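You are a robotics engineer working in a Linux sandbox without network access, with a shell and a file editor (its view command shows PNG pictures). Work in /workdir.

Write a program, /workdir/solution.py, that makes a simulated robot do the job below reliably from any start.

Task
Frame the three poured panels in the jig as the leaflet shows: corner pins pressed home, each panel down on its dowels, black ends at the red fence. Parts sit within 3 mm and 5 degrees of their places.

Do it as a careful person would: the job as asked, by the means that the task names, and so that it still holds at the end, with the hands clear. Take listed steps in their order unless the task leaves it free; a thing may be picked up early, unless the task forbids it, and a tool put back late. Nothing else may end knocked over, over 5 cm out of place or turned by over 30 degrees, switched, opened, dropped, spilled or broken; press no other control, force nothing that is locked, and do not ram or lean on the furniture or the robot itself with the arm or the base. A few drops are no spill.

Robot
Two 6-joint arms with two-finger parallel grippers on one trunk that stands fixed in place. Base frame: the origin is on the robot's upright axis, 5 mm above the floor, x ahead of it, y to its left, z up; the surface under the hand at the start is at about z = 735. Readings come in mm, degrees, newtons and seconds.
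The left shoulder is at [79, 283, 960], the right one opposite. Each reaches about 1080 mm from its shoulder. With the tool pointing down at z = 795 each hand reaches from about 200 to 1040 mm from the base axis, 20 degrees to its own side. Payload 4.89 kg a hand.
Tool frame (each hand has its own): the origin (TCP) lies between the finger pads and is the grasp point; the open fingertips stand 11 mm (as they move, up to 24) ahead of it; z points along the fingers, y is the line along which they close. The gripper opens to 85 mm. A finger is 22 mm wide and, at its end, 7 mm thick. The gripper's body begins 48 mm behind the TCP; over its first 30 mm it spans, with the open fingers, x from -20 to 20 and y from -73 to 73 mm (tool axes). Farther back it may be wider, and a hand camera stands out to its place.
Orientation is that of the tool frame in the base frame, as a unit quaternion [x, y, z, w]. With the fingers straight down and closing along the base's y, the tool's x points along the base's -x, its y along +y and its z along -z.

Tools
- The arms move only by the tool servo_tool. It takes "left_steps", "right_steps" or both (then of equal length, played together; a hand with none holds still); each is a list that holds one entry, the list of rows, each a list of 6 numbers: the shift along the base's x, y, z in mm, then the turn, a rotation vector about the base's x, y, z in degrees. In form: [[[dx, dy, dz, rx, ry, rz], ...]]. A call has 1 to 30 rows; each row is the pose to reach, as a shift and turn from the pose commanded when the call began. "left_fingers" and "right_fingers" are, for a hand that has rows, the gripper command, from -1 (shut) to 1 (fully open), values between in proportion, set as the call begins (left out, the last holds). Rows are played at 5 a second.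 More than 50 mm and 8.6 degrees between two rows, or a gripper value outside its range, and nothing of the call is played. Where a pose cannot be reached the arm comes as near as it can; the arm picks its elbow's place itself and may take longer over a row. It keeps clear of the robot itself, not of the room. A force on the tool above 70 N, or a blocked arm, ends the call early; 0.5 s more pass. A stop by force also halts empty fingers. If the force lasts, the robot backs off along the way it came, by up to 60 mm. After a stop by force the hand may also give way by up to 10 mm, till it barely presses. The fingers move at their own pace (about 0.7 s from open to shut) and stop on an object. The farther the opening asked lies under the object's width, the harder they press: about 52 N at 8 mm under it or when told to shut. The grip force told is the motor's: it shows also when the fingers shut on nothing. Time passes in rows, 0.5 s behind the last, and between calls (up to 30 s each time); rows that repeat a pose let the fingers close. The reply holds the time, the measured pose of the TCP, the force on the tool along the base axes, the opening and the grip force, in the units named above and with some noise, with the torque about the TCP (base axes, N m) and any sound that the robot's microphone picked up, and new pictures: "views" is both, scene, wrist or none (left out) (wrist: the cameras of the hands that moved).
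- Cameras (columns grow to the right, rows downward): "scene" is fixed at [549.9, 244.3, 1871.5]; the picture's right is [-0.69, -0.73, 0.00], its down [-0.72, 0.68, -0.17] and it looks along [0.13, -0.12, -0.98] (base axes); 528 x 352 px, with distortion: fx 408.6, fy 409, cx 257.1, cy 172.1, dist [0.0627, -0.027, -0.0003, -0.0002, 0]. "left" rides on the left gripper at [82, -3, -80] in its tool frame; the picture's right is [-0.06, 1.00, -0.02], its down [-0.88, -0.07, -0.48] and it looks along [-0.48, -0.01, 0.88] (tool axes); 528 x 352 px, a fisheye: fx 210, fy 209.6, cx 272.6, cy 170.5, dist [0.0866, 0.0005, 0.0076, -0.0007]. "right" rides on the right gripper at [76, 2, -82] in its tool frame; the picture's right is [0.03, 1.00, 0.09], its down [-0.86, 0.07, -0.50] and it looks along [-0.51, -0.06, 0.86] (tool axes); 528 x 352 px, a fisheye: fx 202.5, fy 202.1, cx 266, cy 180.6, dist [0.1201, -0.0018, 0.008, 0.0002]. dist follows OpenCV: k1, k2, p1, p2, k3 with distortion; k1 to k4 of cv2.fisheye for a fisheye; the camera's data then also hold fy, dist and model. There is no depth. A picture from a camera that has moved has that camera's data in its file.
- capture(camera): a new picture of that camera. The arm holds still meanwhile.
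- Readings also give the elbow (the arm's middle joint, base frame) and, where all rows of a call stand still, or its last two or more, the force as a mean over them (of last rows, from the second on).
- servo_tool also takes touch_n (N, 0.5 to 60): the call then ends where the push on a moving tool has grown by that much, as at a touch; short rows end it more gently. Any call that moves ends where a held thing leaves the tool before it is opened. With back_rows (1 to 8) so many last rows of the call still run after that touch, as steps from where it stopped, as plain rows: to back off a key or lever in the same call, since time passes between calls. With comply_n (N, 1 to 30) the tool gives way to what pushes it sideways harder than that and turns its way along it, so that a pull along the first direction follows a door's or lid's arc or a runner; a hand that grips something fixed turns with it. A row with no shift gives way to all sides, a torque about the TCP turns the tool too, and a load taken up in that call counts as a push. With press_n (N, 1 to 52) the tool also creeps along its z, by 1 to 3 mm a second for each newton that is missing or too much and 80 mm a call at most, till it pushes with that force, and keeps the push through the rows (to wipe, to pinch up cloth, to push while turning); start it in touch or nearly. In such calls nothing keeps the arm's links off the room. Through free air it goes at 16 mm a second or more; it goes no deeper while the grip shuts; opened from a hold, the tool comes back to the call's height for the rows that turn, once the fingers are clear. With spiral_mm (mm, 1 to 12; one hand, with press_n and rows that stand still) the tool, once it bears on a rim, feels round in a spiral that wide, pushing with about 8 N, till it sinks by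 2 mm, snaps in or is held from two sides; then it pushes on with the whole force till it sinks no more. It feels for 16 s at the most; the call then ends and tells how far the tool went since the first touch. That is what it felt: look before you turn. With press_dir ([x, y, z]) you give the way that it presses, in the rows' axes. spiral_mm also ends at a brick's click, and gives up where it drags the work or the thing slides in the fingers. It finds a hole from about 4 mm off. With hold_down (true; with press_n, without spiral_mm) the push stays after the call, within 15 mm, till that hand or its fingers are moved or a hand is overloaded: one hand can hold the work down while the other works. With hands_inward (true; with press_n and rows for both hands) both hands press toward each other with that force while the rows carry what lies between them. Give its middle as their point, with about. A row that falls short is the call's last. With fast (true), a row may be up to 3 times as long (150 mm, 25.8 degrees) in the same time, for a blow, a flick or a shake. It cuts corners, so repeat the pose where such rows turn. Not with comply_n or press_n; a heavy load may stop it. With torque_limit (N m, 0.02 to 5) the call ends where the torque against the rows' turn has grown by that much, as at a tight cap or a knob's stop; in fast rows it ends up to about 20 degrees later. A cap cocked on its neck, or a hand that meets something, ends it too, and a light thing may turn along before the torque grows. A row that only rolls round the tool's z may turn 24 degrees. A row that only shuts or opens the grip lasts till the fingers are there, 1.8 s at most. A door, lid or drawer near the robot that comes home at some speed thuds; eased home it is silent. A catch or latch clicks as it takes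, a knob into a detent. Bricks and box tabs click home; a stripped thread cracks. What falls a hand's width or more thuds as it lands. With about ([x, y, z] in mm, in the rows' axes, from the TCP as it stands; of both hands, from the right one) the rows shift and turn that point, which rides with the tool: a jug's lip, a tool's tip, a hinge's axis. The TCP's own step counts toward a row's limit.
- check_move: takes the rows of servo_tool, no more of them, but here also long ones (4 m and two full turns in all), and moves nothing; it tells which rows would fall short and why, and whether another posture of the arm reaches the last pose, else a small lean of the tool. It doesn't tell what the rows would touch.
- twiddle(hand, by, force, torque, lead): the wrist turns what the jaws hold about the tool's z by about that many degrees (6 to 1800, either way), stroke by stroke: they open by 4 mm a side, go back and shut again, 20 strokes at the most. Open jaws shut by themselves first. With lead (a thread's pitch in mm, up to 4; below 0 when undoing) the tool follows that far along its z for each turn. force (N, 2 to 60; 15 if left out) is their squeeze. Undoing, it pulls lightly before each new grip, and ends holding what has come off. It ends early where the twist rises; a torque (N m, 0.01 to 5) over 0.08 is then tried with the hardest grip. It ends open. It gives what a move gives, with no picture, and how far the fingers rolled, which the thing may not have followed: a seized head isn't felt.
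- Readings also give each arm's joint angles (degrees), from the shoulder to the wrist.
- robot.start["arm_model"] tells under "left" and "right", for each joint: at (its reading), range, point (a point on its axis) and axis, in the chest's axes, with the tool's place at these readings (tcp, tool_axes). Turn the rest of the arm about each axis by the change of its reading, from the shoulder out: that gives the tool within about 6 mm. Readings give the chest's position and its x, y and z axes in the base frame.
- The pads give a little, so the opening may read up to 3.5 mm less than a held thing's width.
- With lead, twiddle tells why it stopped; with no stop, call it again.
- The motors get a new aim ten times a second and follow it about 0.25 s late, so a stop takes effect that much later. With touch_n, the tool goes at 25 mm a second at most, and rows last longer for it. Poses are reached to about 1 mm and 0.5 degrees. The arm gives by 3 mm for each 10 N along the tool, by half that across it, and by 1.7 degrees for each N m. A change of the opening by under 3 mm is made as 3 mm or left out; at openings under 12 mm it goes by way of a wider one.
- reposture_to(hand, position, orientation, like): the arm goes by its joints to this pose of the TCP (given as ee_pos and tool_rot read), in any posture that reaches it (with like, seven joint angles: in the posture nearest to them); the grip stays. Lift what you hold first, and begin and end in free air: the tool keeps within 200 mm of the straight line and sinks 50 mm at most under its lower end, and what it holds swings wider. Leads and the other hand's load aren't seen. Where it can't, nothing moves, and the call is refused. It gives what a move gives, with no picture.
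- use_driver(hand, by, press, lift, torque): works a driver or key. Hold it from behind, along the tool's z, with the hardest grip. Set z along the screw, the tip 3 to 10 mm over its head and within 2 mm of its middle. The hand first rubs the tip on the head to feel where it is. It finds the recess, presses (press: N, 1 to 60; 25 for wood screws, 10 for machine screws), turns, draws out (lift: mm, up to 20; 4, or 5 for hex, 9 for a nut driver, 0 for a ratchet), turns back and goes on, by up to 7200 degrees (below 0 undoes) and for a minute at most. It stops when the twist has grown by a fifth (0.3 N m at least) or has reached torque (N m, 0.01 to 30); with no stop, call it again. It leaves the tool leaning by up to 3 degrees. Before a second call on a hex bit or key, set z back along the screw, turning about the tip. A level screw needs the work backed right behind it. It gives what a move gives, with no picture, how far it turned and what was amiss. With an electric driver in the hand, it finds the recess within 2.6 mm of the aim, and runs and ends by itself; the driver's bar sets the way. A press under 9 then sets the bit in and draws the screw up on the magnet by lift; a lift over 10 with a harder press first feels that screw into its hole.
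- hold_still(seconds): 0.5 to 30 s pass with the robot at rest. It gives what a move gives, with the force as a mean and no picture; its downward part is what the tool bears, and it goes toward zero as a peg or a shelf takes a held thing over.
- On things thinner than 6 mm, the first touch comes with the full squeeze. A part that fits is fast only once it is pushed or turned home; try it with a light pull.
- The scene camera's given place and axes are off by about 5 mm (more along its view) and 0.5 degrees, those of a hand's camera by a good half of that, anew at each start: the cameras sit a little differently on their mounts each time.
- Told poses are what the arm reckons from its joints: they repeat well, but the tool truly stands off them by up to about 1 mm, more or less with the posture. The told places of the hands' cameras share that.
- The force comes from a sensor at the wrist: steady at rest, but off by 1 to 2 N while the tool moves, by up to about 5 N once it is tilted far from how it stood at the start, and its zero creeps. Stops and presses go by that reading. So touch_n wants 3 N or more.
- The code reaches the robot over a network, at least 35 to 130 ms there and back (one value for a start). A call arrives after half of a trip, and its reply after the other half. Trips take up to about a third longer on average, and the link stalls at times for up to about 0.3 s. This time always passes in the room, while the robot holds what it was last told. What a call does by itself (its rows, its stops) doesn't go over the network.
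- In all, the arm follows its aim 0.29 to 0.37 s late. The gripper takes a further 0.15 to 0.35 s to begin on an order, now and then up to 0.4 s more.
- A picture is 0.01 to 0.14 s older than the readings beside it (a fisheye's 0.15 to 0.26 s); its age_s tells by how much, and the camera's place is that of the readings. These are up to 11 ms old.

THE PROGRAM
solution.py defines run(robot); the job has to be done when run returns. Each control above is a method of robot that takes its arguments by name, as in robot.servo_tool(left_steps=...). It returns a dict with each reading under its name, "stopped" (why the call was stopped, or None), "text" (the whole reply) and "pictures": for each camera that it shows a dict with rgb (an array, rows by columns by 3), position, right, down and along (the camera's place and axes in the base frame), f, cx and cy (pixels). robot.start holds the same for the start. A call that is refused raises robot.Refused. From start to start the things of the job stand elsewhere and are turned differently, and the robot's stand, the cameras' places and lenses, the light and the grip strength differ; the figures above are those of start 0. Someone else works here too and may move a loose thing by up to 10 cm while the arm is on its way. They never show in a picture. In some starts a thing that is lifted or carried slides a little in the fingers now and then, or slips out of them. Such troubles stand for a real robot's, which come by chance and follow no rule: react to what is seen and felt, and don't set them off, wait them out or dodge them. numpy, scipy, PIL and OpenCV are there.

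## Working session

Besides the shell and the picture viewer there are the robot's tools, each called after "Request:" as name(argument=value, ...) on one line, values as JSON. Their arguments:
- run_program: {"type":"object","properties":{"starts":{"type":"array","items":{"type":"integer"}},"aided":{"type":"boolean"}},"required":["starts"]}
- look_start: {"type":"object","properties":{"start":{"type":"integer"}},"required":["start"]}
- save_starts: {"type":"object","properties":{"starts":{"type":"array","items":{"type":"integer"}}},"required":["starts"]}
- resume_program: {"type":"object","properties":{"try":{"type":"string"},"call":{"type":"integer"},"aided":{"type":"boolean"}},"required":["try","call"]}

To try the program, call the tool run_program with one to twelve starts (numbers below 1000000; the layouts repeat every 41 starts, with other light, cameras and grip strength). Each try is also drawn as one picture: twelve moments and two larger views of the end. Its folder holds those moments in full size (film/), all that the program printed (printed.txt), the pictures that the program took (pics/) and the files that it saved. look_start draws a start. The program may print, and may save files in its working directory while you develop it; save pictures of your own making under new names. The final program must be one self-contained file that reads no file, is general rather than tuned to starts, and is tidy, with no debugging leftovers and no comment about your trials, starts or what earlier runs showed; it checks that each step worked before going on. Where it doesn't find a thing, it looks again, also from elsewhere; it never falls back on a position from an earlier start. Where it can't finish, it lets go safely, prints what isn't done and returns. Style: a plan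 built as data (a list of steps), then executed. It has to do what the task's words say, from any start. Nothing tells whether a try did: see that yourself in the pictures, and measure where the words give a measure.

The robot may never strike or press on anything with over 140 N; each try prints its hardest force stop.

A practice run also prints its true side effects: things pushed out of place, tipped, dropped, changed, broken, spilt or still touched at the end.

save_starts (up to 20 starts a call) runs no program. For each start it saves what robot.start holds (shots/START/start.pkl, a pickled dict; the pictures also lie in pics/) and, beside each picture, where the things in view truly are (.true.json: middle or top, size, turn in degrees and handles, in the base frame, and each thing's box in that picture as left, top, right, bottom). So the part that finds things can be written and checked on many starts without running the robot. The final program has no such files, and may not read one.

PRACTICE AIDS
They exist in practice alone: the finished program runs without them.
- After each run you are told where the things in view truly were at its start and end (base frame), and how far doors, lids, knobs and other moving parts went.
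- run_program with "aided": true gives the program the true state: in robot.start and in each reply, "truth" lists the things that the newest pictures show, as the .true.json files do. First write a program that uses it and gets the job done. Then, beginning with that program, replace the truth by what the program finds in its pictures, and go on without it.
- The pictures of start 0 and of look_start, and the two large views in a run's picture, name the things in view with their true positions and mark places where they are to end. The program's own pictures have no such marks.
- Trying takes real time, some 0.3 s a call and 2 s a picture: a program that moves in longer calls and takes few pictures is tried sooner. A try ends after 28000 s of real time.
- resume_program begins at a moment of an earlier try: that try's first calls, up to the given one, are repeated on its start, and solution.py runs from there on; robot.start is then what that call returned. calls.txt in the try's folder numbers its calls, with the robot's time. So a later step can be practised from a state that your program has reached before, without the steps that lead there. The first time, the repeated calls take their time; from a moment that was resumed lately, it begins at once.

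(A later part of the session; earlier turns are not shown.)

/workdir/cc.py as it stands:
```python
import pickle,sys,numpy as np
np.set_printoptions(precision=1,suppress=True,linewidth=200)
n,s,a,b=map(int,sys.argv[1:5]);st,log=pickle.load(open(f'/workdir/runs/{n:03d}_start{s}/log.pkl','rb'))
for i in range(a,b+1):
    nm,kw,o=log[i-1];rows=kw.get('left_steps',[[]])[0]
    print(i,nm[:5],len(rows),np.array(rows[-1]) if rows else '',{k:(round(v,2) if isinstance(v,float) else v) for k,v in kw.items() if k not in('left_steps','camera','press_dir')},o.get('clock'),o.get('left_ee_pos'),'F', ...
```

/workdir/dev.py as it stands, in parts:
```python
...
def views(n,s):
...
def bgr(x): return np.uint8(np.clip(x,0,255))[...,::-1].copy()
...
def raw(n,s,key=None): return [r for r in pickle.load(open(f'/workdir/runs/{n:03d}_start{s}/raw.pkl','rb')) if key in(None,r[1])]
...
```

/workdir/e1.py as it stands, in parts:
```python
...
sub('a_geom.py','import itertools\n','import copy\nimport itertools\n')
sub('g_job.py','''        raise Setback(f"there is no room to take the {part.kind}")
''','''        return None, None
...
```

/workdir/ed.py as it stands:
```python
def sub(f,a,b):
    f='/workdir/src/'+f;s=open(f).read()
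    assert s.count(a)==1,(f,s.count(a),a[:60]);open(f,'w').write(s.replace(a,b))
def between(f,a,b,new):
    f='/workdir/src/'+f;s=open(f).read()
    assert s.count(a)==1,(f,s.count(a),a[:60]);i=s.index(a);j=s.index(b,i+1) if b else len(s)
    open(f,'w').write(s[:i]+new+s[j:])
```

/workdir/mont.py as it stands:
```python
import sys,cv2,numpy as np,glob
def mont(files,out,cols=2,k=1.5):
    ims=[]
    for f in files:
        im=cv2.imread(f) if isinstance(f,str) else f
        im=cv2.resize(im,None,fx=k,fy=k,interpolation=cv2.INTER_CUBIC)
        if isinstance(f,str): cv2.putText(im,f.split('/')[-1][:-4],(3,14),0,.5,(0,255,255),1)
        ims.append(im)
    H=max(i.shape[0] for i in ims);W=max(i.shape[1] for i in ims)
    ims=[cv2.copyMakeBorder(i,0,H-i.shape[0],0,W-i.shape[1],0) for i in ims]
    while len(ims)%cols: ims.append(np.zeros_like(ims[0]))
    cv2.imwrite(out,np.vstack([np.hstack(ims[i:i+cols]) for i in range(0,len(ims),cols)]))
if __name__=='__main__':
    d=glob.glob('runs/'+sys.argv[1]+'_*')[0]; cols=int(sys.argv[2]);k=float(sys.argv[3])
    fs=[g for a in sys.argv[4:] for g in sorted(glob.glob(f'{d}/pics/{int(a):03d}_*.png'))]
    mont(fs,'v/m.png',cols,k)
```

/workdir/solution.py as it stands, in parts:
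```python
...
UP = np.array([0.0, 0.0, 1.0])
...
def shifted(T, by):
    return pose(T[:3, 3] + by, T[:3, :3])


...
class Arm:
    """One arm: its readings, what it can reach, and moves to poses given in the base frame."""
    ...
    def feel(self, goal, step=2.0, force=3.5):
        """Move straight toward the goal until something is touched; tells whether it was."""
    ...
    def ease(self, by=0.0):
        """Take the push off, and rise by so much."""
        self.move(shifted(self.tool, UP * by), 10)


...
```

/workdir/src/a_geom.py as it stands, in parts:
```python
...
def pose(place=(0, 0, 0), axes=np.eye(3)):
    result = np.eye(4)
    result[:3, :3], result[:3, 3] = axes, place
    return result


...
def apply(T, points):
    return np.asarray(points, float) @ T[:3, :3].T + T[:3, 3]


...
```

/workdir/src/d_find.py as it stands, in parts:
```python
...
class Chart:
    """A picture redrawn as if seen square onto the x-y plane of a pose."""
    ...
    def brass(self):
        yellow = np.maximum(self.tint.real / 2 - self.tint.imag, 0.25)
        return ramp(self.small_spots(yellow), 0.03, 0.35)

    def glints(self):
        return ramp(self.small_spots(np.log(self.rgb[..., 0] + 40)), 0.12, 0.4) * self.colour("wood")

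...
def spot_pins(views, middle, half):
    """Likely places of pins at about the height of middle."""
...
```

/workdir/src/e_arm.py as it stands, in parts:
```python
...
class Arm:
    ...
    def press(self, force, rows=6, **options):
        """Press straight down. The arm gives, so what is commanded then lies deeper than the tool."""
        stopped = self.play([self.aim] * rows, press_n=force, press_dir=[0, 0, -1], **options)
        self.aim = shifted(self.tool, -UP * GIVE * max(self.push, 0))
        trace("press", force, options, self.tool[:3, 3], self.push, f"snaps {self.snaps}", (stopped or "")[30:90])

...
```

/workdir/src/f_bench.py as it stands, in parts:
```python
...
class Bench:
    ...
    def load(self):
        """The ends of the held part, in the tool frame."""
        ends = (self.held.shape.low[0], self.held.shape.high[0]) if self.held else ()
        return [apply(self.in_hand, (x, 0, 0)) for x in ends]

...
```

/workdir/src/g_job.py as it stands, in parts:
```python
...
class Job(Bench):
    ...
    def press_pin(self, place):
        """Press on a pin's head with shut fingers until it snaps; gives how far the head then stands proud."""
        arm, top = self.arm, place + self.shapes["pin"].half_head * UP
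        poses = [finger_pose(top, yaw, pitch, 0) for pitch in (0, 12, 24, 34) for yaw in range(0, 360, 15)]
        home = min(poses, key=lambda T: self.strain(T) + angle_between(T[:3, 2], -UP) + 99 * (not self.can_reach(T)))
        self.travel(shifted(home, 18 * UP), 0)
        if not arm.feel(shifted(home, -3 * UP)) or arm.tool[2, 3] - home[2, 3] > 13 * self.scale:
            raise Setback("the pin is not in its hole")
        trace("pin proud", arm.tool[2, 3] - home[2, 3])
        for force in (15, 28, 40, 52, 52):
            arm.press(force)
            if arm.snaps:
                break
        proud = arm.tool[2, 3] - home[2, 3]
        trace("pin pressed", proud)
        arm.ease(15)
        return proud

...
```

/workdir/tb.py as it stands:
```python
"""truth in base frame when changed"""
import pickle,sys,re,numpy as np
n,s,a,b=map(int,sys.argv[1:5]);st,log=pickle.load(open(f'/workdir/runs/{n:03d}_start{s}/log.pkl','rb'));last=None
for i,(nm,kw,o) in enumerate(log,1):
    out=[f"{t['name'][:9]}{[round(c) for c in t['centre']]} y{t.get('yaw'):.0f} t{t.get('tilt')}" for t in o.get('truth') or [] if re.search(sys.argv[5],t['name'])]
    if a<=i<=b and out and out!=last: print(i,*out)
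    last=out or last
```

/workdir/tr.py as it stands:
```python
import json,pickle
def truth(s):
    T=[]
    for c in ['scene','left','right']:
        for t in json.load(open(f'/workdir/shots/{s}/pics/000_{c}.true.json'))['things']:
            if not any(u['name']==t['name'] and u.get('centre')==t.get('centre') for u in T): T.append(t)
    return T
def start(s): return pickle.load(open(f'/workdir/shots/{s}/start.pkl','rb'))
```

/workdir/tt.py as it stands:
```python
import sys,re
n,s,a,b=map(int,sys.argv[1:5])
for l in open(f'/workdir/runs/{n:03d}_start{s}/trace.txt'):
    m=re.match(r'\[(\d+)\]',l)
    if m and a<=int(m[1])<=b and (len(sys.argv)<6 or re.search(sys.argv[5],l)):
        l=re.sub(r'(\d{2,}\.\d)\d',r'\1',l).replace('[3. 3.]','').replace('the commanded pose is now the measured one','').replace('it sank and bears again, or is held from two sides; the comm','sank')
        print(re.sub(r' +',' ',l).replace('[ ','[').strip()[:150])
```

Request:
run_program(starts=[208,591,720,762,804,846,889,932,974,155,197,239], aided=true)

```text
start 208: the program ran to its end; ended at 704 s after 418 calls; force stops 3, the hardest at 90 N; side effects: none; picture: runs/019_start208/film.png
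truly, at the start (base frame, mm): framing jig middle [749.0, 21.0, 759.0], turned -130.0 degrees; long frame bar middle [933.0, 256.0, 764.0], turned 139.0 degrees; short frame bar middle [1030.0, 351.0, 764.0], turned 146.0 degrees; long frame bar middle [869.0, 200.0, 764.0], turned 139.0 degrees; short frame bar middle [979.0, 300.0, 764.0], turned 133.0 degrees; purple poured panel middle [606.0, -162.0, 765.0], turned 57.0 degrees; pink poured panel middle [582.0, -255.0, 765.0], turned -132.0 degrees; teal poured panel middle [511.0, -321.0, 765.0], turned 68.0 degrees; corner pin middle [495.0, -110.0, 762.0], turned 158.0 degrees; corner pin middle [403.0, -118.0, 762.0], turned -144.0 degrees; corner pin middle [464.0, -198.0, 762.0], turned -85.0 degrees; corner pin middle [388.0, -286.0, 762.0], turned -145.0 degrees; yellow towel middle [741.0, -467.0, 773.0], its own corners [[692.0, -374.0, 771.0], [673.0, -491.0, 750.0], [827.0, -519.0, 750.0], [738.0, -377.0, 750.0]], 19% lying open; panel board middle [528.0, -222.0, 762.0], turned -125.0 degrees; frame bar board middle [941.0, 276.0, 752.0], turned -132.0 degrees; framing leaflet middle [998.0, -208.0, 874.0], turned -119.0 degrees
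truly, at the end (base frame, mm): framing jig middle [742.0, 23.0, 759.0], turned -130.0 degrees; long frame bar middle [806.0, -29.0, 772.0], turned 50.0 degrees; short frame bar middle [658.0, -79.0, 772.0], turned -40.0 degrees; long frame bar middle [680.0, 75.0, 772.0], turned -130.0 degrees; short frame bar middle [829.0, 125.0, 772.0], turned -40.0 degrees; purple poured panel middle [792.0, 81.0, 779.0], turned -130.0 degrees; pink poured panel middle [744.0, 23.0, 779.0], turned -130.0 degrees; teal poured panel middle [695.0, -35.0, 779.0], turned -130.0 degrees; corner pin middle [753.0, 188.0, 777.0], turned -176.0 degrees; corner pin middle [582.0, -17.0, 777.0], turned -141.0 degrees; corner pin middle [904.0, 63.0, 777.0], turned 168.0 degrees; corner pin middle [733.0, -142.0, 777.0], turned 136.0 degrees; framing leaflet middle [998.0, -208.0, 874.0], turned -119.0 degrees; frame bar board middle [941.0, 276.0, 752.0], turned -132.0 degrees; panel board middle [528.0, -222.0, 762.0], turned -125.0 degrees
Done: the frame is pinned and the three panels are seated.

start 591: the program ran to its end; ended at 685 s after 412 calls; force stops 0; side effects: none; picture: runs/019_start591/film.png
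truly, at the start (base frame, mm): framing jig middle [737.0, 105.0, 747.0], turned -144.0 degrees; long frame bar middle [951.0, 360.0, 753.0], turned 144.0 degrees; short frame bar middle [1075.0, 427.0, 753.0], turned 141.0 degrees; long frame bar middle [905.0, 305.0, 753.0], turned 142.0 degrees; short frame bar middle [1020.0, 399.0, 753.0], turned 149.0 degrees; teal poured panel middle [530.0, -119.0, 753.0], turned 41.0 degrees; pink poured panel middle [604.0, -75.0, 753.0], turned -126.0 degrees; purple poured panel middle [528.0, -242.0, 753.0], turned 66.0 degrees; corner pin middle [532.0, 95.0, 745.0], turned -1.0 degrees; corner pin middle [481.0, 64.0, 744.0], turned -19.0 degrees; corner pin middle [424.0, -12.0, 745.0], turned -66.0 degrees; corner pin middle [423.0, -196.0, 750.0], turned 68.0 degrees; panel board middle [549.0, -147.0, 750.0], turned -119.0 degrees; yellow towel middle [743.0, -365.0, 763.0], its own corners [[697.0, -270.0, 760.0], [674.0, -387.0, 739.0], [827.0, -419.0, 739.0], [743.0, -275.0, 739.0]], 19% lying open; frame bar board middle [974.0, 366.0, 742.0], turned -133.0 degrees
truly, at the end (base frame, mm): framing jig middle [733.0, 102.0, 747.0], turned -144.0 degrees; long frame bar middle [776.0, 44.0, 758.0], turned 36.0 degrees; short frame bar middle [640.0, 34.0, 758.0], turned -54.0 degrees; long frame bar middle [692.0, 159.0, 758.0], turned -144.0 degrees; short frame bar middle [827.0, 170.0, 758.0], turned -54.0 degrees; teal poured panel middle [787.0, 140.0, 765.0], turned -144.0 degrees; pink poured panel middle [734.0, 102.0, 765.0], turned -144.0 degrees; purple poured panel middle [681.0, 63.0, 765.0], turned -144.0 degrees; corner pin middle [777.0, 239.0, 763.0], turned -151.0 degrees; corner pin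 middle [878.0, 101.0, 763.0], turned 174.0 degrees; corner pin middle [589.0, 102.0, 763.0], turned -155.0 degrees; corner pin middle [690.0, -35.0, 763.0], turned 176.0 degrees; framing leaflet middle [1032.0, -125.0, 875.0], turned -125.0 degrees; frame bar board middle [974.0, 366.0, 742.0], turned -133.0 degrees; panel board middle [549.0, -147.0, 750.0], turned -119.0 degrees
Done: the frame is pinned and the three panels are seated.

start 720: the program ran to its end; ended at 596 s after 389 calls; force stops 0; side effects: none; picture: runs/019_start720/film.png
truly, at the start (base frame, mm): framing jig middle [675.0, -63.0, 747.0], turned -137.0 degrees; long frame bar middle [896.0, 177.0, 754.0], turned 132.0 degrees; short frame bar middle [933.0, 323.0, 754.0], turned -53.0 degrees; long frame bar middle [859.0, 92.0, 754.0], turned 139.0 degrees; short frame bar middle [952.0, 223.0, 754.0], turned -42.0 degrees; purple poured panel middle [453.0, -307.0, 754.0], turned -144.0 degrees; pink poured panel middle [390.0, -368.0, 754.0], turned -160.0 degrees; teal poured panel middle [515.0, -231.0, 754.0], turned -125.0 degrees; corner pin middle [465.0, -130.0, 751.0], turned 13.0 degrees; corner pin middle [401.0, -202.0, 751.0], turned -71.0 degrees; corner pin middle [330.0, -171.0, 751.0], turned 173.0 degrees; corner pin middle [290.0, -303.0, 751.0], turned 88.0 degrees; panel board middle [438.0, -286.0, 751.0], turned -140.0 degrees; yellow towel middle [642.0, -535.0, 762.0], its own corners [[599.0, -439.0, 760.0], [572.0, -555.0, 739.0], [724.0, -593.0, 739.0], [645.0, -446.0, 739.0]], 19% lying open; framing leaflet middle [884.0, -304.0, 877.0], turned -130.0 degrees; frame bar board middle [914.0, 173.0, 741.0], turned -130.0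 degrees
truly, at the end (base frame, mm): framing jig middle [672.0, -64.0, 747.0], turned -137.0 degrees; long frame bar middle [727.0, -123.0, 760.0], turned 43.0 degrees; short frame bar middle [576.0, -153.0, 760.0], turned 133.0 degrees; long frame bar middle [618.0, -6.0, 760.0], turned -137.0 degrees; short frame bar middle [768.0, 24.0, 760.0], turned 133.0 degrees; purple poured panel middle [453.0, -307.0, 754.0], turned -144.0 degrees; pink poured panel middle [390.0, -368.0, 754.0], turned -160.0 degrees; teal poured panel middle [515.0, -231.0, 754.0], turned -125.0 degrees; corner pin middle [465.0, -132.0, 751.0], turned -76.0 degrees; corner pin middle [511.0, -83.0, 765.0], turned -172.0 degrees; corner pin middle [703.0, 94.0, 765.0], turned -141.0 degrees; corner pin middle [833.0, -46.0, 765.0], turned 122.0 degrees; frame bar board middle [914.0, 173.0, 741.0], turned -130.0 degrees; teal t-shirt middle [1130.0, 11.0, 770.0], its own corners (two of the hem, then the upper outer ends) [[1070.0, 63.0, 739.0], [1128.0, 19.0, 739.0], [1096.0, -94.0, 739.0], [1145.0, 104.0, 739.0]], the middle of its top edge [1174.0, -64.0, 743.0], 20% lying open; framing leaflet middle [884.0, -304.0, 877.0], turned -130.0 degrees; quarter marker middle [1137.0, 270.0, 754.0], turned 45.0 degrees
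Setback (seat the far right pin): stopped in row 9 (right hand): the arm was blocked; the commanded pose is now the measured one
Setback (seat the far right pin): no place to look from
Setback (seat the far right pin): no place to look from
Setback (seat the far right pin): no place to look from
Setback (seat the far right pin): no place to look from
Setback (seat the far right pin): no place to look from
Setback (seat the far right pin): no place to look from
Setback (seat the far right pin): no place to look from
Not done: seat the far right pin; seat the left panel; seat the middle panel; seat the right panel; check the panels; withdraw the hand

start 762: the program ran to its end; ended at 799 s after 521 calls; force stops 0; side effects: none; picture: runs/019_start762/film.png
truly, at the start (base frame, mm): framing jig middle [464.0, 470.0, 758.0], turned -95.0 degrees; long frame bar middle [469.0, 818.0, 764.0], turned 158.0 degrees; short frame bar middle [419.0, 944.0, 764.0], turned 176.0 degrees; long frame bar middle [434.0, 723.0, 764.0], turned 172.0 degrees; short frame bar middle [510.0, 866.0, 764.0], turned 166.0 degrees; pink poured panel middle [478.0, 177.0, 764.0], turned -104.0 degrees; purple poured panel middle [467.0, 248.0, 764.0], turned -94.0 degrees; teal poured panel middle [458.0, 102.0, 764.0], turned -105.0 degrees; corner pin middle [356.0, 244.0, 761.0], turned 135.0 degrees; corner pin middle [374.0, 199.0, 761.0], turned 47.0 degrees; corner pin middle [355.0, 149.0, 761.0], turned -54.0 degrees; corner pin middle [363.0, 87.0, 761.0], turned 33.0 degrees; panel board middle [444.0, 178.0, 762.0], turned -89.0 degrees; yellow towel middle [742.0, 103.0, 774.0], its own corners [[647.0, 149.0, 772.0], [701.0, 43.0, 751.0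], [842.0, 112.0, 751.0], [686.0, 174.0, 751.0]], 19% lying open; framing leaflet middle [749.0, 444.0, 881.0], turned -92.0 degrees
truly, at the end (base frame, mm): framing jig middle [462.0, 465.0, 758.0], turned -95.0 degrees; long frame bar middle [533.0, 459.0, 770.0], turned 85.0 degrees; short frame bar middle [453.0, 349.0, 770.0], turned 175.0 degrees; long frame bar middle [391.0, 471.0, 770.0], turned -95.0 degrees; short frame bar middle [471.0, 581.0, 770.0], turned 175.0 degrees; pink poured panel middle [467.0, 531.0, 776.0], turned -95.0 degrees; purple poured panel middle [462.0, 465.0, 776.0], turned -95.0 degrees; teal poured panel middle [456.0, 400.0, 776.0], turned -94.0 degrees; corner pin middle [367.0, 356.0, 774.0], turned -91.0 degrees; corner pin middle [537.0, 342.0, 774.0], turned -121.0 degrees; corner pin middle [386.0, 588.0, 774.0], turned -39.0 degrees; corner pin middle [556.0, 574.0, 774.0], turned -90.0 degrees; framing leaflet middle [749.0, 444.0, 881.0], turned -92.0 degrees; panel board middle [444.0, 178.0, 762.0], turned -89.0 degrees; frame bar board middle [469.0, 820.0, 753.0], turned -102.0 degrees
Setback (seat the right short bar): the short bar is not down in its seat
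Setback (seat the right short bar): the short bar is not down in its seat
Done: the frame is pinned and the three panels are seated.

start 804: the program ran to its end; ended at 684 s after 402 calls; force stops 0; side effects: none; picture: runs/019_start804/film.png
truly, at the start (base frame, mm): framing jig middle [721.0, 65.0, 746.0], turned -144.0 degrees; long frame bar middle [967.0, 237.0, 752.0], turned 134.0 degrees; short frame bar middle [1055.0, 369.0, 752.0], turned 139.0 degrees; long frame bar middle [921.0, 181.0, 752.0], turned 134.0 degrees; short frame bar middle [1022.0, 310.0, 752.0], turned 134.0 degrees; purple poured panel middle [509.0, -177.0, 752.0], turned -158.0 degrees; teal poured panel middle [413.0, -255.0, 752.0], turned 24.0 degrees; pink poured panel middle [618.0, -164.0, 752.0], turned -131.0 degrees; corner pin middle [429.0, 21.0, 742.0], turned 71.0 degrees; corner pin middle [482.0, -60.0, 749.0], turned 9.0 degrees; corner pin middle [395.0, -39.0, 742.0], turned -136.0 degrees; corner pin middle [265.0, -126.0, 742.0], turned -23.0 degrees; yellow towel middle [644.0, -425.0, 761.0], its own corners [[610.0, -325.0, 758.0], [572.0, -437.0, 737.0], [719.0, -491.0, 737.0], [655.0, -336.0, 737.0]], 19% lying open; framing leaflet middle [938.0, -235.0, 876.0], turned -126.0 degrees; panel board middle [498.0, -161.0, 749.0], turned -146.0 degrees; frame bar board middle [976.0, 262.0, 740.0], turned -137.0 degrees
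truly, at the end (base frame, mm): framing jig middle [720.0, 62.0, 746.0], turned -144.0 degrees; long frame bar middle [766.0, 1.0, 758.0], turned 37.0 degrees; short frame bar middle [621.0, -12.0, 758.0], turned -54.0 degrees; long frame bar middle [675.0, 124.0, 758.0], turned -144.0 degrees; short frame bar middle [820.0, 136.0, 758.0], turned -54.0 degrees; purple poured panel middle [777.0, 104.0, 765.0], turned -143.0 degrees; teal poured panel middle [721.0, 62.0, 765.0], turned -143.0 degrees; pink poured panel middle [664.0, 21.0, 765.0], turned -144.0 degrees; corner pin middle [875.0, 63.0, 763.0], turned 136.0 degrees; corner pin middle [766.0, 210.0, 763.0], turned -145.0 degrees; corner pin middle [566.0, 62.0, 763.0], turned -147.0 degrees; corner pin middle [675.0, -85.0, 763.0], turned 114.0 degrees; framing leaflet middle [938.0, -235.0, 876.0], turned -126.0 degrees; frame bar board middle [976.0, 262.0, 740.0], turned -137.0 degrees; panel board middle [499.0, -163.0, 749.0], turned -146.0 degrees; teal t-shirt middle [1182.0, 71.0, 768.0], its own corners (two of the hem, then the upper outer ends) [[1128.0, 129.0, 738.0], [1181.0, 79.0, 738.0], [1138.0, -30.0, 738.0], [1206.0, 162.0, 738.0]], the middle of its top edge [1219.0, -7.0, 741.0], 20% lying open
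Done: the frame is pinned and the three panels are seated.

start 846: the program ran to its end; ended at 738 s after 461 calls; force stops 0; side effects: none; picture: runs/019_start846/film.png
truly, at the start (base frame, mm): framing jig middle [646.0, 57.0, 751.0], turned -130.0 degrees; long frame bar middle [838.0, 282.0, 757.0], turned 140.0 degrees; short frame bar middle [929.0, 359.0, 757.0], turned 137.0 degrees; long frame bar middle [793.0, 216.0, 757.0], turned 138.0 degrees; short frame bar middle [882.0, 325.0, 757.0], turned 137.0 degrees; pink poured panel middle [433.0, -303.0, 757.0], turned 55.0 degrees; purple poured panel middle [554.0, -180.0, 757.0], turned -126.0 degrees; teal poured panel middle [485.0, -234.0, 757.0], turned 69.0 degrees; corner pin middle [446.0, -29.0, 755.0], turned 163.0 degrees; corner pin middle [414.0, -126.0, 755.0], turned 13.0 degrees; corner pin middle [333.0, -134.0, 751.0], turned 158.0 degrees; corner pin middle [285.0, -229.0, 755.0], turned -106.0 degrees; panel board middle [471.0, -212.0, 755.0], turned -129.0 degrees; yellow towel middle [666.0, -421.0, 766.0], its own corners [[613.0, -329.0, 763.0], [598.0, -447.0, 743.0], [753.0, -470.0, 743.0], [659.0, -331.0, 743.0]], 19% lying open; framing leaflet middle [903.0, -203.0, 867.0], turned -135.0 degrees; frame bar board middle [846.0, 295.0, 745.0], turned -130.0 degrees
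truly, at the end (base frame, mm): framing jig middle [626.0, 53.0, 751.0], turned -130.0 degrees; long frame bar middle [687.0, 2.0, 764.0], turned 50.0 degrees; short frame bar middle [543.0, -47.0, 764.0], turned -40.0 degrees; long frame bar middle [565.0, 103.0, 764.0], turned -130.0 degrees; short frame bar middle [709.0, 152.0, 764.0], turned 140.0 degrees; pink poured panel middle [672.0, 109.0, 771.0], turned -129.0 degrees; purple poured panel middle [626.0, 53.0, 771.0], turned -130.0 degrees; teal poured panel middle [578.0, -3.0, 771.0], turned -130.0 degrees; corner pin middle [636.0, 213.0, 769.0], turned -116.0 degrees; corner pin middle [782.0, 91.0, 769.0], turned -150.0 degrees; corner pin middle [469.0, 14.0, 769.0], turned 166.0 degrees; corner pin middle [616.0, -108.0, 769.0], turned 121.0 degrees; framing leaflet middle [903.0, -203.0, 867.0], turned -135.0 degrees; frame bar board middle [846.0, 295.0, 745.0], turned -130.0 degrees; panel board middle [473.0, -214.0, 755.0], turned -129.0 degrees
Setback (seat the right short bar): the short bar is not down in its seat
Done: the frame is pinned and the three panels are seated.

start 889: the program ran to its end; ended at 704 s after 431 calls; force stops 0; side effects: none; picture: runs/019_start889/film.png
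truly, at the start (base frame, mm): framing jig middle [741.0, 82.0, 748.0], turned -143.0 degrees; long frame bar middle [939.0, 310.0, 754.0], turned 127.0 degrees; short frame bar middle [1023.0, 445.0, 754.0], turned -47.0 degrees; long frame bar middle [853.0, 301.0, 754.0], turned -53.0 degrees; short frame bar middle [1011.0, 354.0, 754.0], turned 116.0 degrees; teal poured panel middle [582.0, -92.0, 754.0], turned -141.0 degrees; pink poured panel middle [510.0, -150.0, 754.0], turned -161.0 degrees; purple poured panel middle [473.0, -249.0, 754.0], turned 26.0 degrees; corner pin middle [485.0, 85.0, 746.0], turned 134.0 degrees; corner pin middle [462.0, -62.0, 751.0], turned -113.0 degrees; corner pin middle [394.0, -72.0, 751.0], turned 111.0 degrees; corner pin middle [340.0, -35.0, 751.0], turned 69.0 degrees; panel board middle [490.0, -124.0, 751.0], turned -141.0 degrees; yellow towel middle [654.0, -383.0, 762.0], its own corners [[618.0, -285.0, 760.0], [583.0, -398.0, 739.0], [731.0, -447.0, 739.0], [664.0, -294.0, 739.0]], 19% lying open
truly, at the end (base frame, mm): framing jig middle [741.0, 81.0, 748.0], turned -143.0 degrees; long frame bar middle [790.0, 16.0, 761.0], turned 37.0 degrees; short frame bar middle [634.0, 1.0, 761.0], turned 127.0 degrees; long frame bar middle [692.0, 147.0, 761.0], turned -143.0 degrees; short frame bar middle [848.0, 161.0, 761.0], turned -53.0 degrees; teal poured panel middle [802.0, 126.0, 768.0], turned -143.0 degrees; pink poured panel middle [742.0, 81.0, 768.0], turned -143.0 degrees; purple poured panel middle [681.0, 36.0, 768.0], turned -143.0 degrees; corner pin middle [789.0, 239.0, 766.0], turned -178.0 degrees; corner pin middle [907.0, 83.0, 766.0], turned 167.0 degrees; corner pin middle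 [575.0, 80.0, 767.0], turned -170.0 degrees; corner pin middle [693.0, -77.0, 766.0], turned 116.0 degrees; framing leaflet middle [926.0, -127.0, 876.0], turned -139.0 degrees; frame bar board middle [965.0, 315.0, 741.0], turned -145.0 degrees; teal t-shirt middle [1180.0, 126.0, 770.0], its own corners (two of the hem, then the upper outer ends) [[1125.0, 182.0, 739.0], [1179.0, 134.0, 739.0], [1139.0, 24.0, 739.0], [1202.0, 218.0, 739.0]], the middle of its top edge [1219.0, 48.0, 743.0], 20% lying open
Setback (seat the left short bar): stopped in row 10 (left hand): the held thing left the tool; the commanded pose is now the measured one
Done: the frame is pinned and the three panels are seated.

start 932: the program ran to its end; ended at 744 s after 457 calls; force stops 0; side effects: none; picture: runs/019_start932/film.png
truly, at the start (base frame, mm): framing jig middle [743.0, 57.0, 739.0], turned -131.0 degrees; long frame bar middle [944.0, 297.0, 745.0], turned 143.0 degrees; short frame bar middle [990.0, 462.0, 744.0], turned 177.0 degrees; long frame bar middle [899.0, 236.0, 745.0], turned 143.0 degrees; short frame bar middle [991.0, 334.0, 745.0], turned 147.0 degrees; purple poured panel middle [555.0, -209.0, 746.0], turned 67.0 degrees; teal poured panel middle [611.0, -139.0, 746.0], turned -132.0 degrees; pink poured panel middle [525.0, -295.0, 746.0], turned -104.0 degrees; corner pin middle [486.0, 13.0, 743.0], turned -8.0 degrees; corner pin middle [495.0, -107.0, 743.0], turned 132.0 degrees; corner pin middle [463.0, -152.0, 743.0], turned 48.0 degrees; corner pin middle [385.0, -208.0, 743.0], turned 21.0 degrees; panel board middle [523.0, -180.0, 743.0], turned -125.0 degrees; yellow towel middle [732.0, -426.0, 754.0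], its own corners [[685.0, -332.0, 752.0], [662.0, -448.0, 731.0], [815.0, -481.0, 731.0], [731.0, -336.0, 731.0]], 19% lying open
truly, at the end (base frame, mm): framing jig middle [739.0, 58.0, 739.0], turned -131.0 degrees; long frame bar middle [799.0, 6.0, 752.0], turned 49.0 degrees; short frame bar middle [654.0, -39.0, 752.0], turned -41.0 degrees; long frame bar middle [680.0, 110.0, 752.0], turned -131.0 degrees; short frame bar middle [825.0, 155.0, 752.0], turned -41.0 degrees; purple poured panel middle [788.0, 113.0, 759.0], turned -131.0 degrees; teal poured panel middle [740.0, 58.0, 759.0], turned -131.0 degrees; pink poured panel middle [692.0, 2.0, 759.0], turned -131.0 degrees; corner pin middle [753.0, 217.0, 757.0], turned -176.0 degrees; corner pin middle [896.0, 93.0, 757.0], turned 165.0 degrees; corner pin middle [583.0, 23.0, 757.0], turned 142.0 degrees; corner pin middle [726.0, -102.0, 757.0], turned 128.0 degrees; framing leaflet middle [1026.0, -172.0, 853.0], turned -115.0 degrees; frame bar board middle [952.0, 309.0, 733.0], turned -127.0 degrees
Setback (seat the left short bar): stopped in row 5 (left hand): the held thing left the tool; the commanded pose is now the measured one
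Setback (seat the near right pin): stopped in row 8 (left hand): the held thing left the tool; the commanded pose is now the measured one
Done: the frame is pinned and the three panels are seated.

start 974: the program ran to its end; ended at 664 s after 403 calls; force stops 0; side effects: none; picture: runs/019_start974/film.png
truly, at the start (base frame, mm): framing jig middle [589.0, 559.0, 745.0], turned -85.0 degrees; long frame bar middle [540.0, 847.0, 751.0], turned -176.0 degrees; short frame bar middle [546.0, 955.0, 751.0], turned -172.0 degrees; long frame bar middle [550.0, 768.0, 751.0], turned -171.0 degrees; short frame bar middle [542.0, 910.0, 751.0], turned -171.0 degrees; purple poured panel middle [607.0, 138.0, 751.0], turned 117.0 degrees; pink poured panel middle [609.0, 238.0, 751.0], turned -86.0 degrees; teal poured panel middle [613.0, 308.0, 751.0], turned -84.0 degrees; corner pin middle [495.0, 326.0, 749.0], turned 96.0 degrees; corner pin middle [487.0, 285.0, 749.0], turned 166.0 degrees; corner pin middle [488.0, 230.0, 749.0], turned -127.0 degrees; corner pin middle [465.0, 94.0, 749.0], turned 148.0 degrees; panel board middle [591.0, 237.0, 749.0], turned -84.0 degrees; frame bar board middle [537.0, 862.0, 738.0], turned -86.0 degrees; yellow towel middle [891.0, 189.0, 760.0], its own corners [[793.0, 226.0, 757.0], [856.0, 125.0, 736.0], [990.0, 206.0, 736.0], [829.0, 254.0, 736.0]], 19% lying open
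truly, at the end (base frame, mm): framing jig middle [589.0, 559.0, 745.0], turned -85.0 degrees; long frame bar middle [670.0, 567.0, 758.0], turned 95.0 degrees; short frame bar middle [601.0, 428.0, 758.0], turned -175.0 degrees; long frame bar middle [508.0, 552.0, 758.0], turned -85.0 degrees; short frame bar middle [576.0, 691.0, 758.0], turned -175.0 degrees; purple poured panel middle [582.0, 634.0, 765.0], turned -84.0 degrees; pink poured panel middle [589.0, 560.0, 765.0], turned -85.0 degrees; teal poured panel middle [596.0, 485.0, 765.0], turned -85.0 degrees; corner pin middle [479.0, 682.0, 763.0], turned -83.0 degrees; corner pin middle [673.0, 700.0, 763.0], turned -111.0 degrees; corner pin middle [505.0, 419.0, 763.0], turned -74.0 degrees; corner pin middle [698.0, 437.0, 763.0], turned -126.0 degrees; framing leaflet middle [905.0, 548.0, 861.0], turned -99.0 degrees; frame bar board middle [537.0, 862.0, 738.0], turned -86.0 degrees; panel board middle [591.0, 237.0, 749.0], turned -84.0 degrees
Done: the frame is pinned and the three panels are seated.

start 155: the program ran to its end; ended at 669 s after 413 calls; force stops 0; side effects: none; picture: runs/019_start155/film.png
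truly, at the start (base frame, mm): framing jig middle [785.0, 86.0, 745.0], turned -132.0 degrees; long frame bar middle [985.0, 338.0, 750.0], turned 143.0 degrees; short frame bar middle [1012.0, 470.0, 750.0], turned -13.0 degrees; long frame bar middle [929.0, 261.0, 750.0], turned 147.0 degrees; short frame bar middle [1029.0, 393.0, 750.0], turned 154.0 degrees; purple poured panel middle [640.0, -91.0, 751.0], turned -127.0 degrees; pink poured panel middle [547.0, -276.0, 751.0], turned 47.0 degrees; teal poured panel middle [593.0, -183.0, 751.0], turned 59.0 degrees; corner pin middle [516.0, 28.0, 744.0], turned 145.0 degrees; corner pin middle [514.0, -102.0, 748.0], turned -4.0 degrees; corner pin middle [459.0, -139.0, 748.0], turned 78.0 degrees; corner pin middle [382.0, -127.0, 748.0], turned 109.0 degrees; yellow towel middle [755.0, -382.0, 760.0], its own corners [[707.0, -288.0, 757.0], [685.0, -405.0, 736.0], [839.0, -435.0, 736.0], [753.0, -292.0, 736.0]], 19% lying open; panel board middle [567.0, -146.0, 748.0], turned -137.0 degrees
truly, at the end (base frame, mm): framing jig middle [784.0, 86.0, 745.0], turned -132.0 degrees; long frame bar middle [843.0, 34.0, 757.0], turned 48.0 degrees; short frame bar middle [698.0, -9.0, 757.0], turned 138.0 degrees; long frame bar middle [725.0, 139.0, 757.0], turned -132.0 degrees; short frame bar middle [870.0, 183.0, 757.0], turned 138.0 degrees; purple poured panel middle [833.0, 141.0, 765.0], turned -132.0 degrees; pink poured panel middle [783.0, 87.0, 765.0], turned -132.0 degrees; teal poured panel middle [735.0, 33.0, 765.0], turned -132.0 degrees; corner pin middle [800.0, 246.0, 762.0], turned -140.0 degrees; corner pin middle [941.0, 120.0, 763.0], turned 149.0 degrees; corner pin middle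 [627.0, 54.0, 762.0], turned -167.0 degrees; corner pin middle [768.0, -72.0, 762.0], turned 90.0 degrees; framing leaflet middle [1032.0, -83.0, 860.0], turned -134.0 degrees; frame bar board middle [994.0, 342.0, 738.0], turned -125.0 degrees; panel board middle [567.0, -146.0, 748.0], turned -137.0 degrees
Done: the frame is pinned and the three panels are seated.

start 197: the program ran to its end; ended at 653 s after 437 calls; force stops 0; side effects: none; picture: runs/019_start197/film.png
truly, at the start (base frame, mm): framing jig middle [684.0, -55.0, 754.0], turned -136.0 degrees; long frame bar middle [891.0, 177.0, 760.0], turned 131.0 degrees; short frame bar middle [948.0, 282.0, 760.0], turned -52.0 degrees; long frame bar middle [817.0, 107.0, 760.0], turned 142.0 degrees; short frame bar middle [948.0, 193.0, 760.0], turned 132.0 degrees; pink poured panel middle [483.0, -336.0, 760.0], turned 43.0 degrees; purple poured panel middle [534.0, -273.0, 760.0], turned -136.0 degrees; teal poured panel middle [373.0, -359.0, 760.0], turned -106.0 degrees; corner pin middle [446.0, -91.0, 750.0], turned -77.0 degrees; corner pin middle [408.0, -245.0, 758.0], turned -121.0 degrees; corner pin middle [376.0, -272.0, 758.0], turned 90.0 degrees; corner pin middle [307.0, -256.0, 758.0], turned 38.0 degrees; yellow towel middle [650.0, -549.0, 769.0], its own corners [[606.0, -454.0, 767.0], [580.0, -570.0, 746.0], [732.0, -607.0, 746.0], [652.0, -460.0, 746.0]], 19% lying open; panel board middle [457.0, -298.0, 758.0], turned -128.0 degrees; framing leaflet middle [910.0, -313.0, 868.0], turned -125.0 degrees
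truly, at the end (base frame, mm): framing jig middle [684.0, -56.0, 754.0], turned -136.0 degrees; long frame bar middle [738.0, -111.0, 766.0], turned 44.0 degrees; short frame bar middle [593.0, -143.0, 766.0], turned 134.0 degrees; long frame bar middle [631.0, 0.0, 766.0], turned -136.0 degrees; short frame bar middle [776.0, 31.0, 766.0], turned -46.0 degrees; pink poured panel middle [737.0, -7.0, 773.0], turned -136.0 degrees; purple poured panel middle [684.0, -55.0, 773.0], turned -136.0 degrees; teal poured panel middle [633.0, -104.0, 773.0], turned -136.0 degrees; corner pin middle [712.0, 98.0, 771.0], turned 127.0 degrees; corner pin middle [840.0, -35.0, 771.0], turned 154.0 degrees; corner pin middle [529.0, -76.0, 771.0], turned 167.0 degrees; corner pin middle [658.0, -210.0, 771.0], turned 86.0 degrees; frame bar board middle [890.0, 174.0, 748.0], turned -135.0 degrees; framing leaflet middle [910.0, -313.0, 868.0], turned -125.0 degrees
Done: the frame is pinned and the three panels are seated.

start 239: the program ran to its end; ended at 1787 s after 1337 calls; force stops 0; side effects: none; picture: runs/019_start239/film.png
truly, at the start (base frame, mm): framing jig middle [535.0, 390.0, 756.0], turned -77.0 degrees; long frame bar middle [536.0, 721.0, 763.0], turned 162.0 degrees; short frame bar middle [616.0, 849.0, 760.0], turned 179.0 degrees; long frame bar middle [507.0, 638.0, 763.0], turned 170.0 degrees; short frame bar middle [542.0, 797.0, 763.0], turned 150.0 degrees; purple poured panel middle [549.0, 148.0, 762.0], turned -89.0 degrees; teal poured panel middle [566.0, -15.0, 762.0], turned 103.0 degrees; pink poured panel middle [540.0, 68.0, 762.0], turned -76.0 degrees; corner pin middle [423.0, 186.0, 760.0],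 turned 54.0 degrees; corner pin middle [418.0, 117.0, 760.0], turned -123.0 degrees; corner pin middle [435.0, 72.0, 760.0], turned 44.0 degrees; corner pin middle [428.0, 19.0, 760.0], turned -86.0 degrees; panel board middle [519.0, 61.0, 760.0], turned -89.0 degrees; yellow towel middle [831.0, 20.0, 771.0], its own corners [[735.0, 63.0, 769.0], [792.0, -41.0, 748.0], [931.0, 32.0, 748.0], [773.0, 89.0, 748.0]], 19% lying open; frame bar board middle [539.0, 726.0, 750.0], turned -101.0 degrees
truly, at the end (base frame, mm): framing jig middle [535.0, 391.0, 756.0], turned -77.0 degrees; long frame bar middle [611.0, 408.0, 768.0], turned 103.0 degrees; short frame bar middle [507.0, 515.0, 768.0], turned -167.0 degrees; long frame bar middle [459.0, 374.0, 768.0], turned -77.0 degrees; short frame bar middle [525.0, 659.0, 765.0], turned 175.0 degrees; purple poured panel middle [549.0, 148.0, 762.0], turned -89.0 degrees; teal poured panel middle [566.0, -15.0, 762.0], turned 103.0 degrees; pink poured panel middle [540.0, 68.0, 762.0], turned -76.0 degrees; corner pin middle [423.0, 186.0, 760.0], turned 54.0 degrees; corner pin middle [418.0, 117.0, 760.0], turned -123.0 degrees; corner pin middle [435.0, 72.0, 760.0], turned 44.0 degrees; corner pin middle [428.0, 19.0, 760.0], turned -86.0 degrees; frame bar board middle [539.0, 726.0, 750.0], turned -101.0 degrees; teal t-shirt middle [831.0, 753.0, 779.0], its own corners (two of the hem, then the upper outer ends) [[752.0, 752.0, 748.0], [824.0, 757.0, 748.0], [875.0, 652.0, 748.0], [780.0, 832.0, 748.0]], the middle of its top edge [913.0, 726.0, 752.0], 20% lying open; quarter marker middle [669.0, 953.0, 763.0], turned 87.0 degrees
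Setback (seat the left short bar): stopped in row 12 (left hand): the held thing left the tool; the commanded pose is now the measured one
Setback (seat the right short bar): no short bar was found
Setback (seat the right short bar): no short bar was found
Setback (seat the right short bar): no short bar was found
Setback (seat the right short bar): no short bar was found
Setback (seat the right short bar): no short bar was found
Setback (seat the right short bar): no short bar was found
Setback (seat the right short bar): no short bar was found
Setback (seat the right short bar): no short bar was found
Not done: seat the right short bar; seat the near left pin; seat the far left pin; seat the near right pin; seat the far right pin; seat the left panel; seat the middle panel; seat the right panel; check the panels; withdraw the hand
```

```bash
cd /workdir && python3 ok.py 19 | cut -c1-70; cat > st.py <<'E'
import pickle,sys,glob
for d in sorted(glob.glob(f'/workdir/runs/{int(sys.argv[1]):03d}_start*')):
    st,log=pickle.load(open(d+'/log.pkl','rb'))
    for i,(nm,kw,o) in enumerate(log,1):
        t=o.get('stopped') or ''
        if 'limit' in t or 'blocked' in t: print(d.split('start')[1],i,{k:v for k,v in kw.items() if 'steps' not in k and k!='press_dir'},o.get('heard'),t[:85],*([o['right_ee_pos'],o['right_joint angles'],o['left_ee_pos']] if 'blocked' in t else []))
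E
python3 st.py 19; python3 tt.py 19 720 300 345 'arms|SETB|by view|exam|pick' | head; python3 tb.py 19 239 100 150 short | sed 's/short fra//g' | tail -4
```

```text
155 OK  11 worst 1.6 t 669 calls 413 purple pink teal  
197 OK  11 worst 2.0 t 653 calls 437 pink purple teal  
208 OK  11 worst 2.0 t 704 calls 418 purple pink teal  
239 BAD 3 worst 1.1 t 1787 calls 1337  Not done: seat the right short 
591 OK  11 worst 1.5 t 685 calls 412 teal pink purple  
720 BAD 7 worst 1.7 t 596 calls 389  Not done: seat the far right pin;
762 OK  11 worst 1.4 t 799 calls 521 pink purple teal  
804 OK  11 worst 2.1 t 684 calls 402 purple teal pink  
846 OK  11 worst 1.5 t 738 calls 461 pink purple teal  
889 OK  11 worst 1.3 t 704 calls 431 teal pink purple  
932 OK  11 worst 1.4 t 744 calls 457 purple teal pink  
974 OK  11 worst 1.8 t 664 calls 403 purple pink teal  
208 198 {'press_n': 52} snap stopped in row 3 (left hand): the force on the tool passed its limit at 90 N (the rea
208 243 {'press_n': 52} snap stopped in row 3 (left hand): the force on the tool passed its limit at 88 N (the rea
208 287 {'press_n': 40} snap stopped in row 3 (left hand): the force on the tool passed its limit at 70 N (the rea
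720 358 {'right_fingers': -0.05882352941176472} None stopped in row 9 (right hand): the arm was blocked; the commanded pose is now the mea [737.7, -641.1, 828.5] [-27.8, 51.9, 0.0, 57.9, 87.2, 93.3, -8.2] [42.1, 774.3, 1040.7]
[317] examined pin [622.9 -474.5 760.5 -57.5 20. 0. ] 0.584
[317] change arms
[341] by view [0.92 0.73 0.9 0.87 0.87]
140 [507, 518, 782] y-167 t0 [525, 659, 765] y175 t90
141 [507, 518, 775] y-167 t0 [525, 659, 765] y175 t90
142 [507, 515, 775] y-167 t0 [525, 659, 765] y175 t90
143 [507, 515, 768] y-167 t0 [525, 659, 765] y175 t90
```

```bash
cd /workdir && python3 cc.py 19 208 194 198 | cut -c1-150; python3 tt.py 19 720 140 358 'found pin|examined|SETB|gripped' | cut -c1-75 | paste - - ; cat src/*.py > solution.py; cat >> solution.py <<'E'

def trace(*a): pass
def run(robot):
    arm=Arm(robot,'left')
    for force in (3.5,22,38,54):
        t=arm.feel(shifted(arm.aim,-40*UP),2,force)
        print(force,t,arm.tool[:3,3],arm.push,arm.snaps)
    arm.ease(15)
E
grep -n "" runs/019_start208/calls.txt | sed -n '192,195p'
```

```text
194 servo 11 [ -0.   -0.  -21.   -0.1  -0.1  -0. ] {'touch_n': 3.5} 337.3 [751.7, 188.6, 820.4] F [0.2, -0.2, 0.8] M [0.07, 0.03, 0.0] 0.0  stopped in
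195 servo 6 [0. 0. 0. 0. 0. 0.] {'press_n': 15} 339.2 [751.8, 188.5, 819.7] F [-0.8, 0.7, 16.1] M [0.09, 0.03, 0.0] 0.0   
196 servo 6 [0. 0. 0. 0. 0. 0.] {'press_n': 28} 341.1 [752.1, 188.6, 818.8] F [-4.1, 1.3, 28.1] M [0.14, 0.15, -0.01] 0.0   
197 servo 6 [0. 0. 0. 0. 0. 0.] {'press_n': 40} 343.0 [752.6, 188.5, 817.6] F [-7.2, 2.1, 40.3] M [0.16, 0.26, -0.01] 0.0   
198 servo 6 [0. 0. 0. 0. 0. 0.] {'press_n': 52} 344.1 [752.3, 188.7, 813.7] F [-3.9, 0.3, 5.8] M [0.03, 0.07, -0.03] 0.0 snap stopped in row 3 (left h
[152] found pin [290.7 -309.2 750.0 0. 0. 0. ] 0.773	[152] found pin [336.7 -173.2 750.0 0. 0. 0. ] 0.719
[158] examined pin [338.5 -172.6 750.7 172.5 -4. 0. ] 0.859	[163] gripped 13.7 15.89
[174] examined pin [668.7 -70.3 756.6 -137.5 -2. 0. ] 0.762	[179] gripped 13.3 13.67
[199] examined pin [291.7 -310.8 749.2 90. -12. 0. ] 0.777	[204] gripped 13.3 13.67
[215] examined pin [668.3 -71.0 756.5 -122.5 -2. 0. ] 0.782	[220] gripped 13.3 13.67
[252] found pin [399.6 -193.5 750.0 0. 0. 0. ] 0.495	[258] examined pin [399.4 -193.5 751.5 -70. 4. 0. ] 0.826
[263] gripped 13.7 15.89	[274] examined pin [668.2 -73.3 756.3 -105. -2. 0. ] 0.776
[279] gripped 13.7 13.67	[311] found pin [632.1 -464.4 750.0 0. 0. 0. ] 0.471
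[317] examined pin [622.9 -474.5 760.5 -57.5 20. 0. ] 0.584	[347] examined pin [617.6 -471.3 772.5 140. 4. 0. ] 0.433
[353] found pin [668.9 -624.5 748.6 0. 0. 0. ] 0.588	[358] SETBACK stopped in row 9 (right hand): the arm was blocked;
192:192 331.7 s check_move
193:193 334.9 s servo_tool
194:194 337.3 s servo_tool
195:195 339.2 s servo_tool
```

Request:
resume_program(try="019_start208", call=193)

```text
start 208: the program ran to its end; ended at 347 s after 5 calls; force stops 0; side effects: the hand isn't clear of frame pin0; picture: runs/020_start208/film.png
truly, at the start (base frame, mm): framing jig middle [749.0, 21.0, 759.0], turned -130.0 degrees; long frame bar middle [933.0, 256.0, 764.0], turned 139.0 degrees; short frame bar middle [1030.0, 351.0, 764.0], turned 146.0 degrees; long frame bar middle [869.0, 200.0, 764.0], turned 139.0 degrees; short frame bar middle [979.0, 300.0, 764.0], turned 133.0 degrees; purple poured panel middle [606.0, -162.0, 765.0], turned 57.0 degrees; pink poured panel middle [582.0, -255.0, 765.0], turned -132.0 degrees; teal poured panel middle [511.0, -321.0, 765.0], turned 68.0 degrees; corner pin middle [495.0, -110.0, 762.0], turned 158.0 degrees; corner pin middle [403.0, -118.0, 762.0], turned -144.0 degrees; corner pin middle [464.0, -198.0, 762.0], turned -85.0 degrees; corner pin middle [388.0, -286.0, 762.0], turned -145.0 degrees; yellow towel middle [741.0, -467.0, 773.0], its own corners [[692.0, -374.0, 771.0], [673.0, -491.0, 750.0], [827.0, -519.0, 750.0], [738.0, -377.0, 750.0]], 19% lying open; panel board middle [528.0, -222.0, 762.0], turned -125.0 degrees; frame bar board middle [941.0, 276.0, 752.0], turned -132.0 degrees; framing leaflet middle [998.0, -208.0, 874.0], turned -119.0 degrees
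truly, at the end (base frame, mm): framing jig middle [742.0, 24.0, 759.0], turned -130.0 degrees; long frame bar middle [805.0, -29.0, 772.0], turned 50.0 degrees; short frame bar middle [657.0, -79.0, 772.0], turned -40.0 degrees; long frame bar middle [679.0, 76.0, 772.0], turned -130.0 degrees; short frame bar middle [828.0, 125.0, 772.0], turned -40.0 degrees; purple poured panel middle [606.0, -162.0, 765.0], turned 57.0 degrees; pink poured panel middle [582.0, -255.0, 765.0], turned -132.0 degrees; teal poured panel middle [511.0, -321.0, 765.0], turned 68.0 degrees; corner pin middle [753.0, 188.0, 777.0], turned -176.0 degrees; corner pin middle [404.0, -120.0, 762.0], turned -54.0 degrees; corner pin middle [466.0, -198.0, 762.0], turned 5.0 degrees; corner pin middle [389.0, -288.0, 762.0], turned -56.0 degrees; frame bar board middle [941.0, 276.0, 752.0], turned -132.0 degrees; hour marker middle [1160.0, 339.0, 765.0], turned 49.0 degrees; teal t-shirt middle [1191.0, 111.0, 781.0], its own corners (two of the hem, then the upper outer ends) [[1128.0, 159.0, 750.0], [1188.0, 119.0, 750.0], [1164.0, 5.0, 750.0], [1199.0, 205.0, 750.0]], the middle of its top edge [1239.0, 40.0, 754.0], 20% lying open
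3.5 True [751.9 188.4 820.5] 0.7 0
22 True [751.8 188.6 819.4] 0.5 0
38 True [752.3 188.3 815.9] -0.4 1
54 True [751.8 188.3 813.8] 3.8 1
```

```bash
cd /workdir && python3 - <<'E'
from ed import *
sub('g_job.py','''        for force in (15, 28, 40, 52, 52):
            arm.press(force)
            if arm.snaps:
''','''        for force in (54, 60):
            arm.feel(shifted(home, -40 * UP), 1.8, force)
            if arm.snaps:
''')
E
python3 - <<'E'
from dev import *
n,s=19,720;V=views(n,s);ks=sorted(k for k in V if k<=152)[-2:];B=[r for r in raw(n,s,'board')][0][2];m=apply(B,(0,-120,12));ims=[]
for k in ks:
    c=Chart(V[k],pose(m),160,1);ims+=[bgr(c.rgb)];c=Chart(V[k],pose(m),160,2);ims+=[cv2.resize(bgr(np.dstack([c.brass(),c.glints(),c.glints()])*255),(321,321))]
cv2.imwrite('o.png',np.hstack(ims))
print([(T[:2,3].round().tolist(),round(float(q),2)) for T,q in itertools.islice(spot_pins([V[k] for k in ks],m,186),7)])
E
```

```text
[([291.0, -309.0], 0.77), ([337.0, -173.0], 0.72), ([455.0, -133.0], 0.37), ([397.0, -195.0], 0.26), ([455.0, -381.0], 0.16), ([497.0, -167.0], 0.16), ([317.0, -171.0], 0.14)]
```

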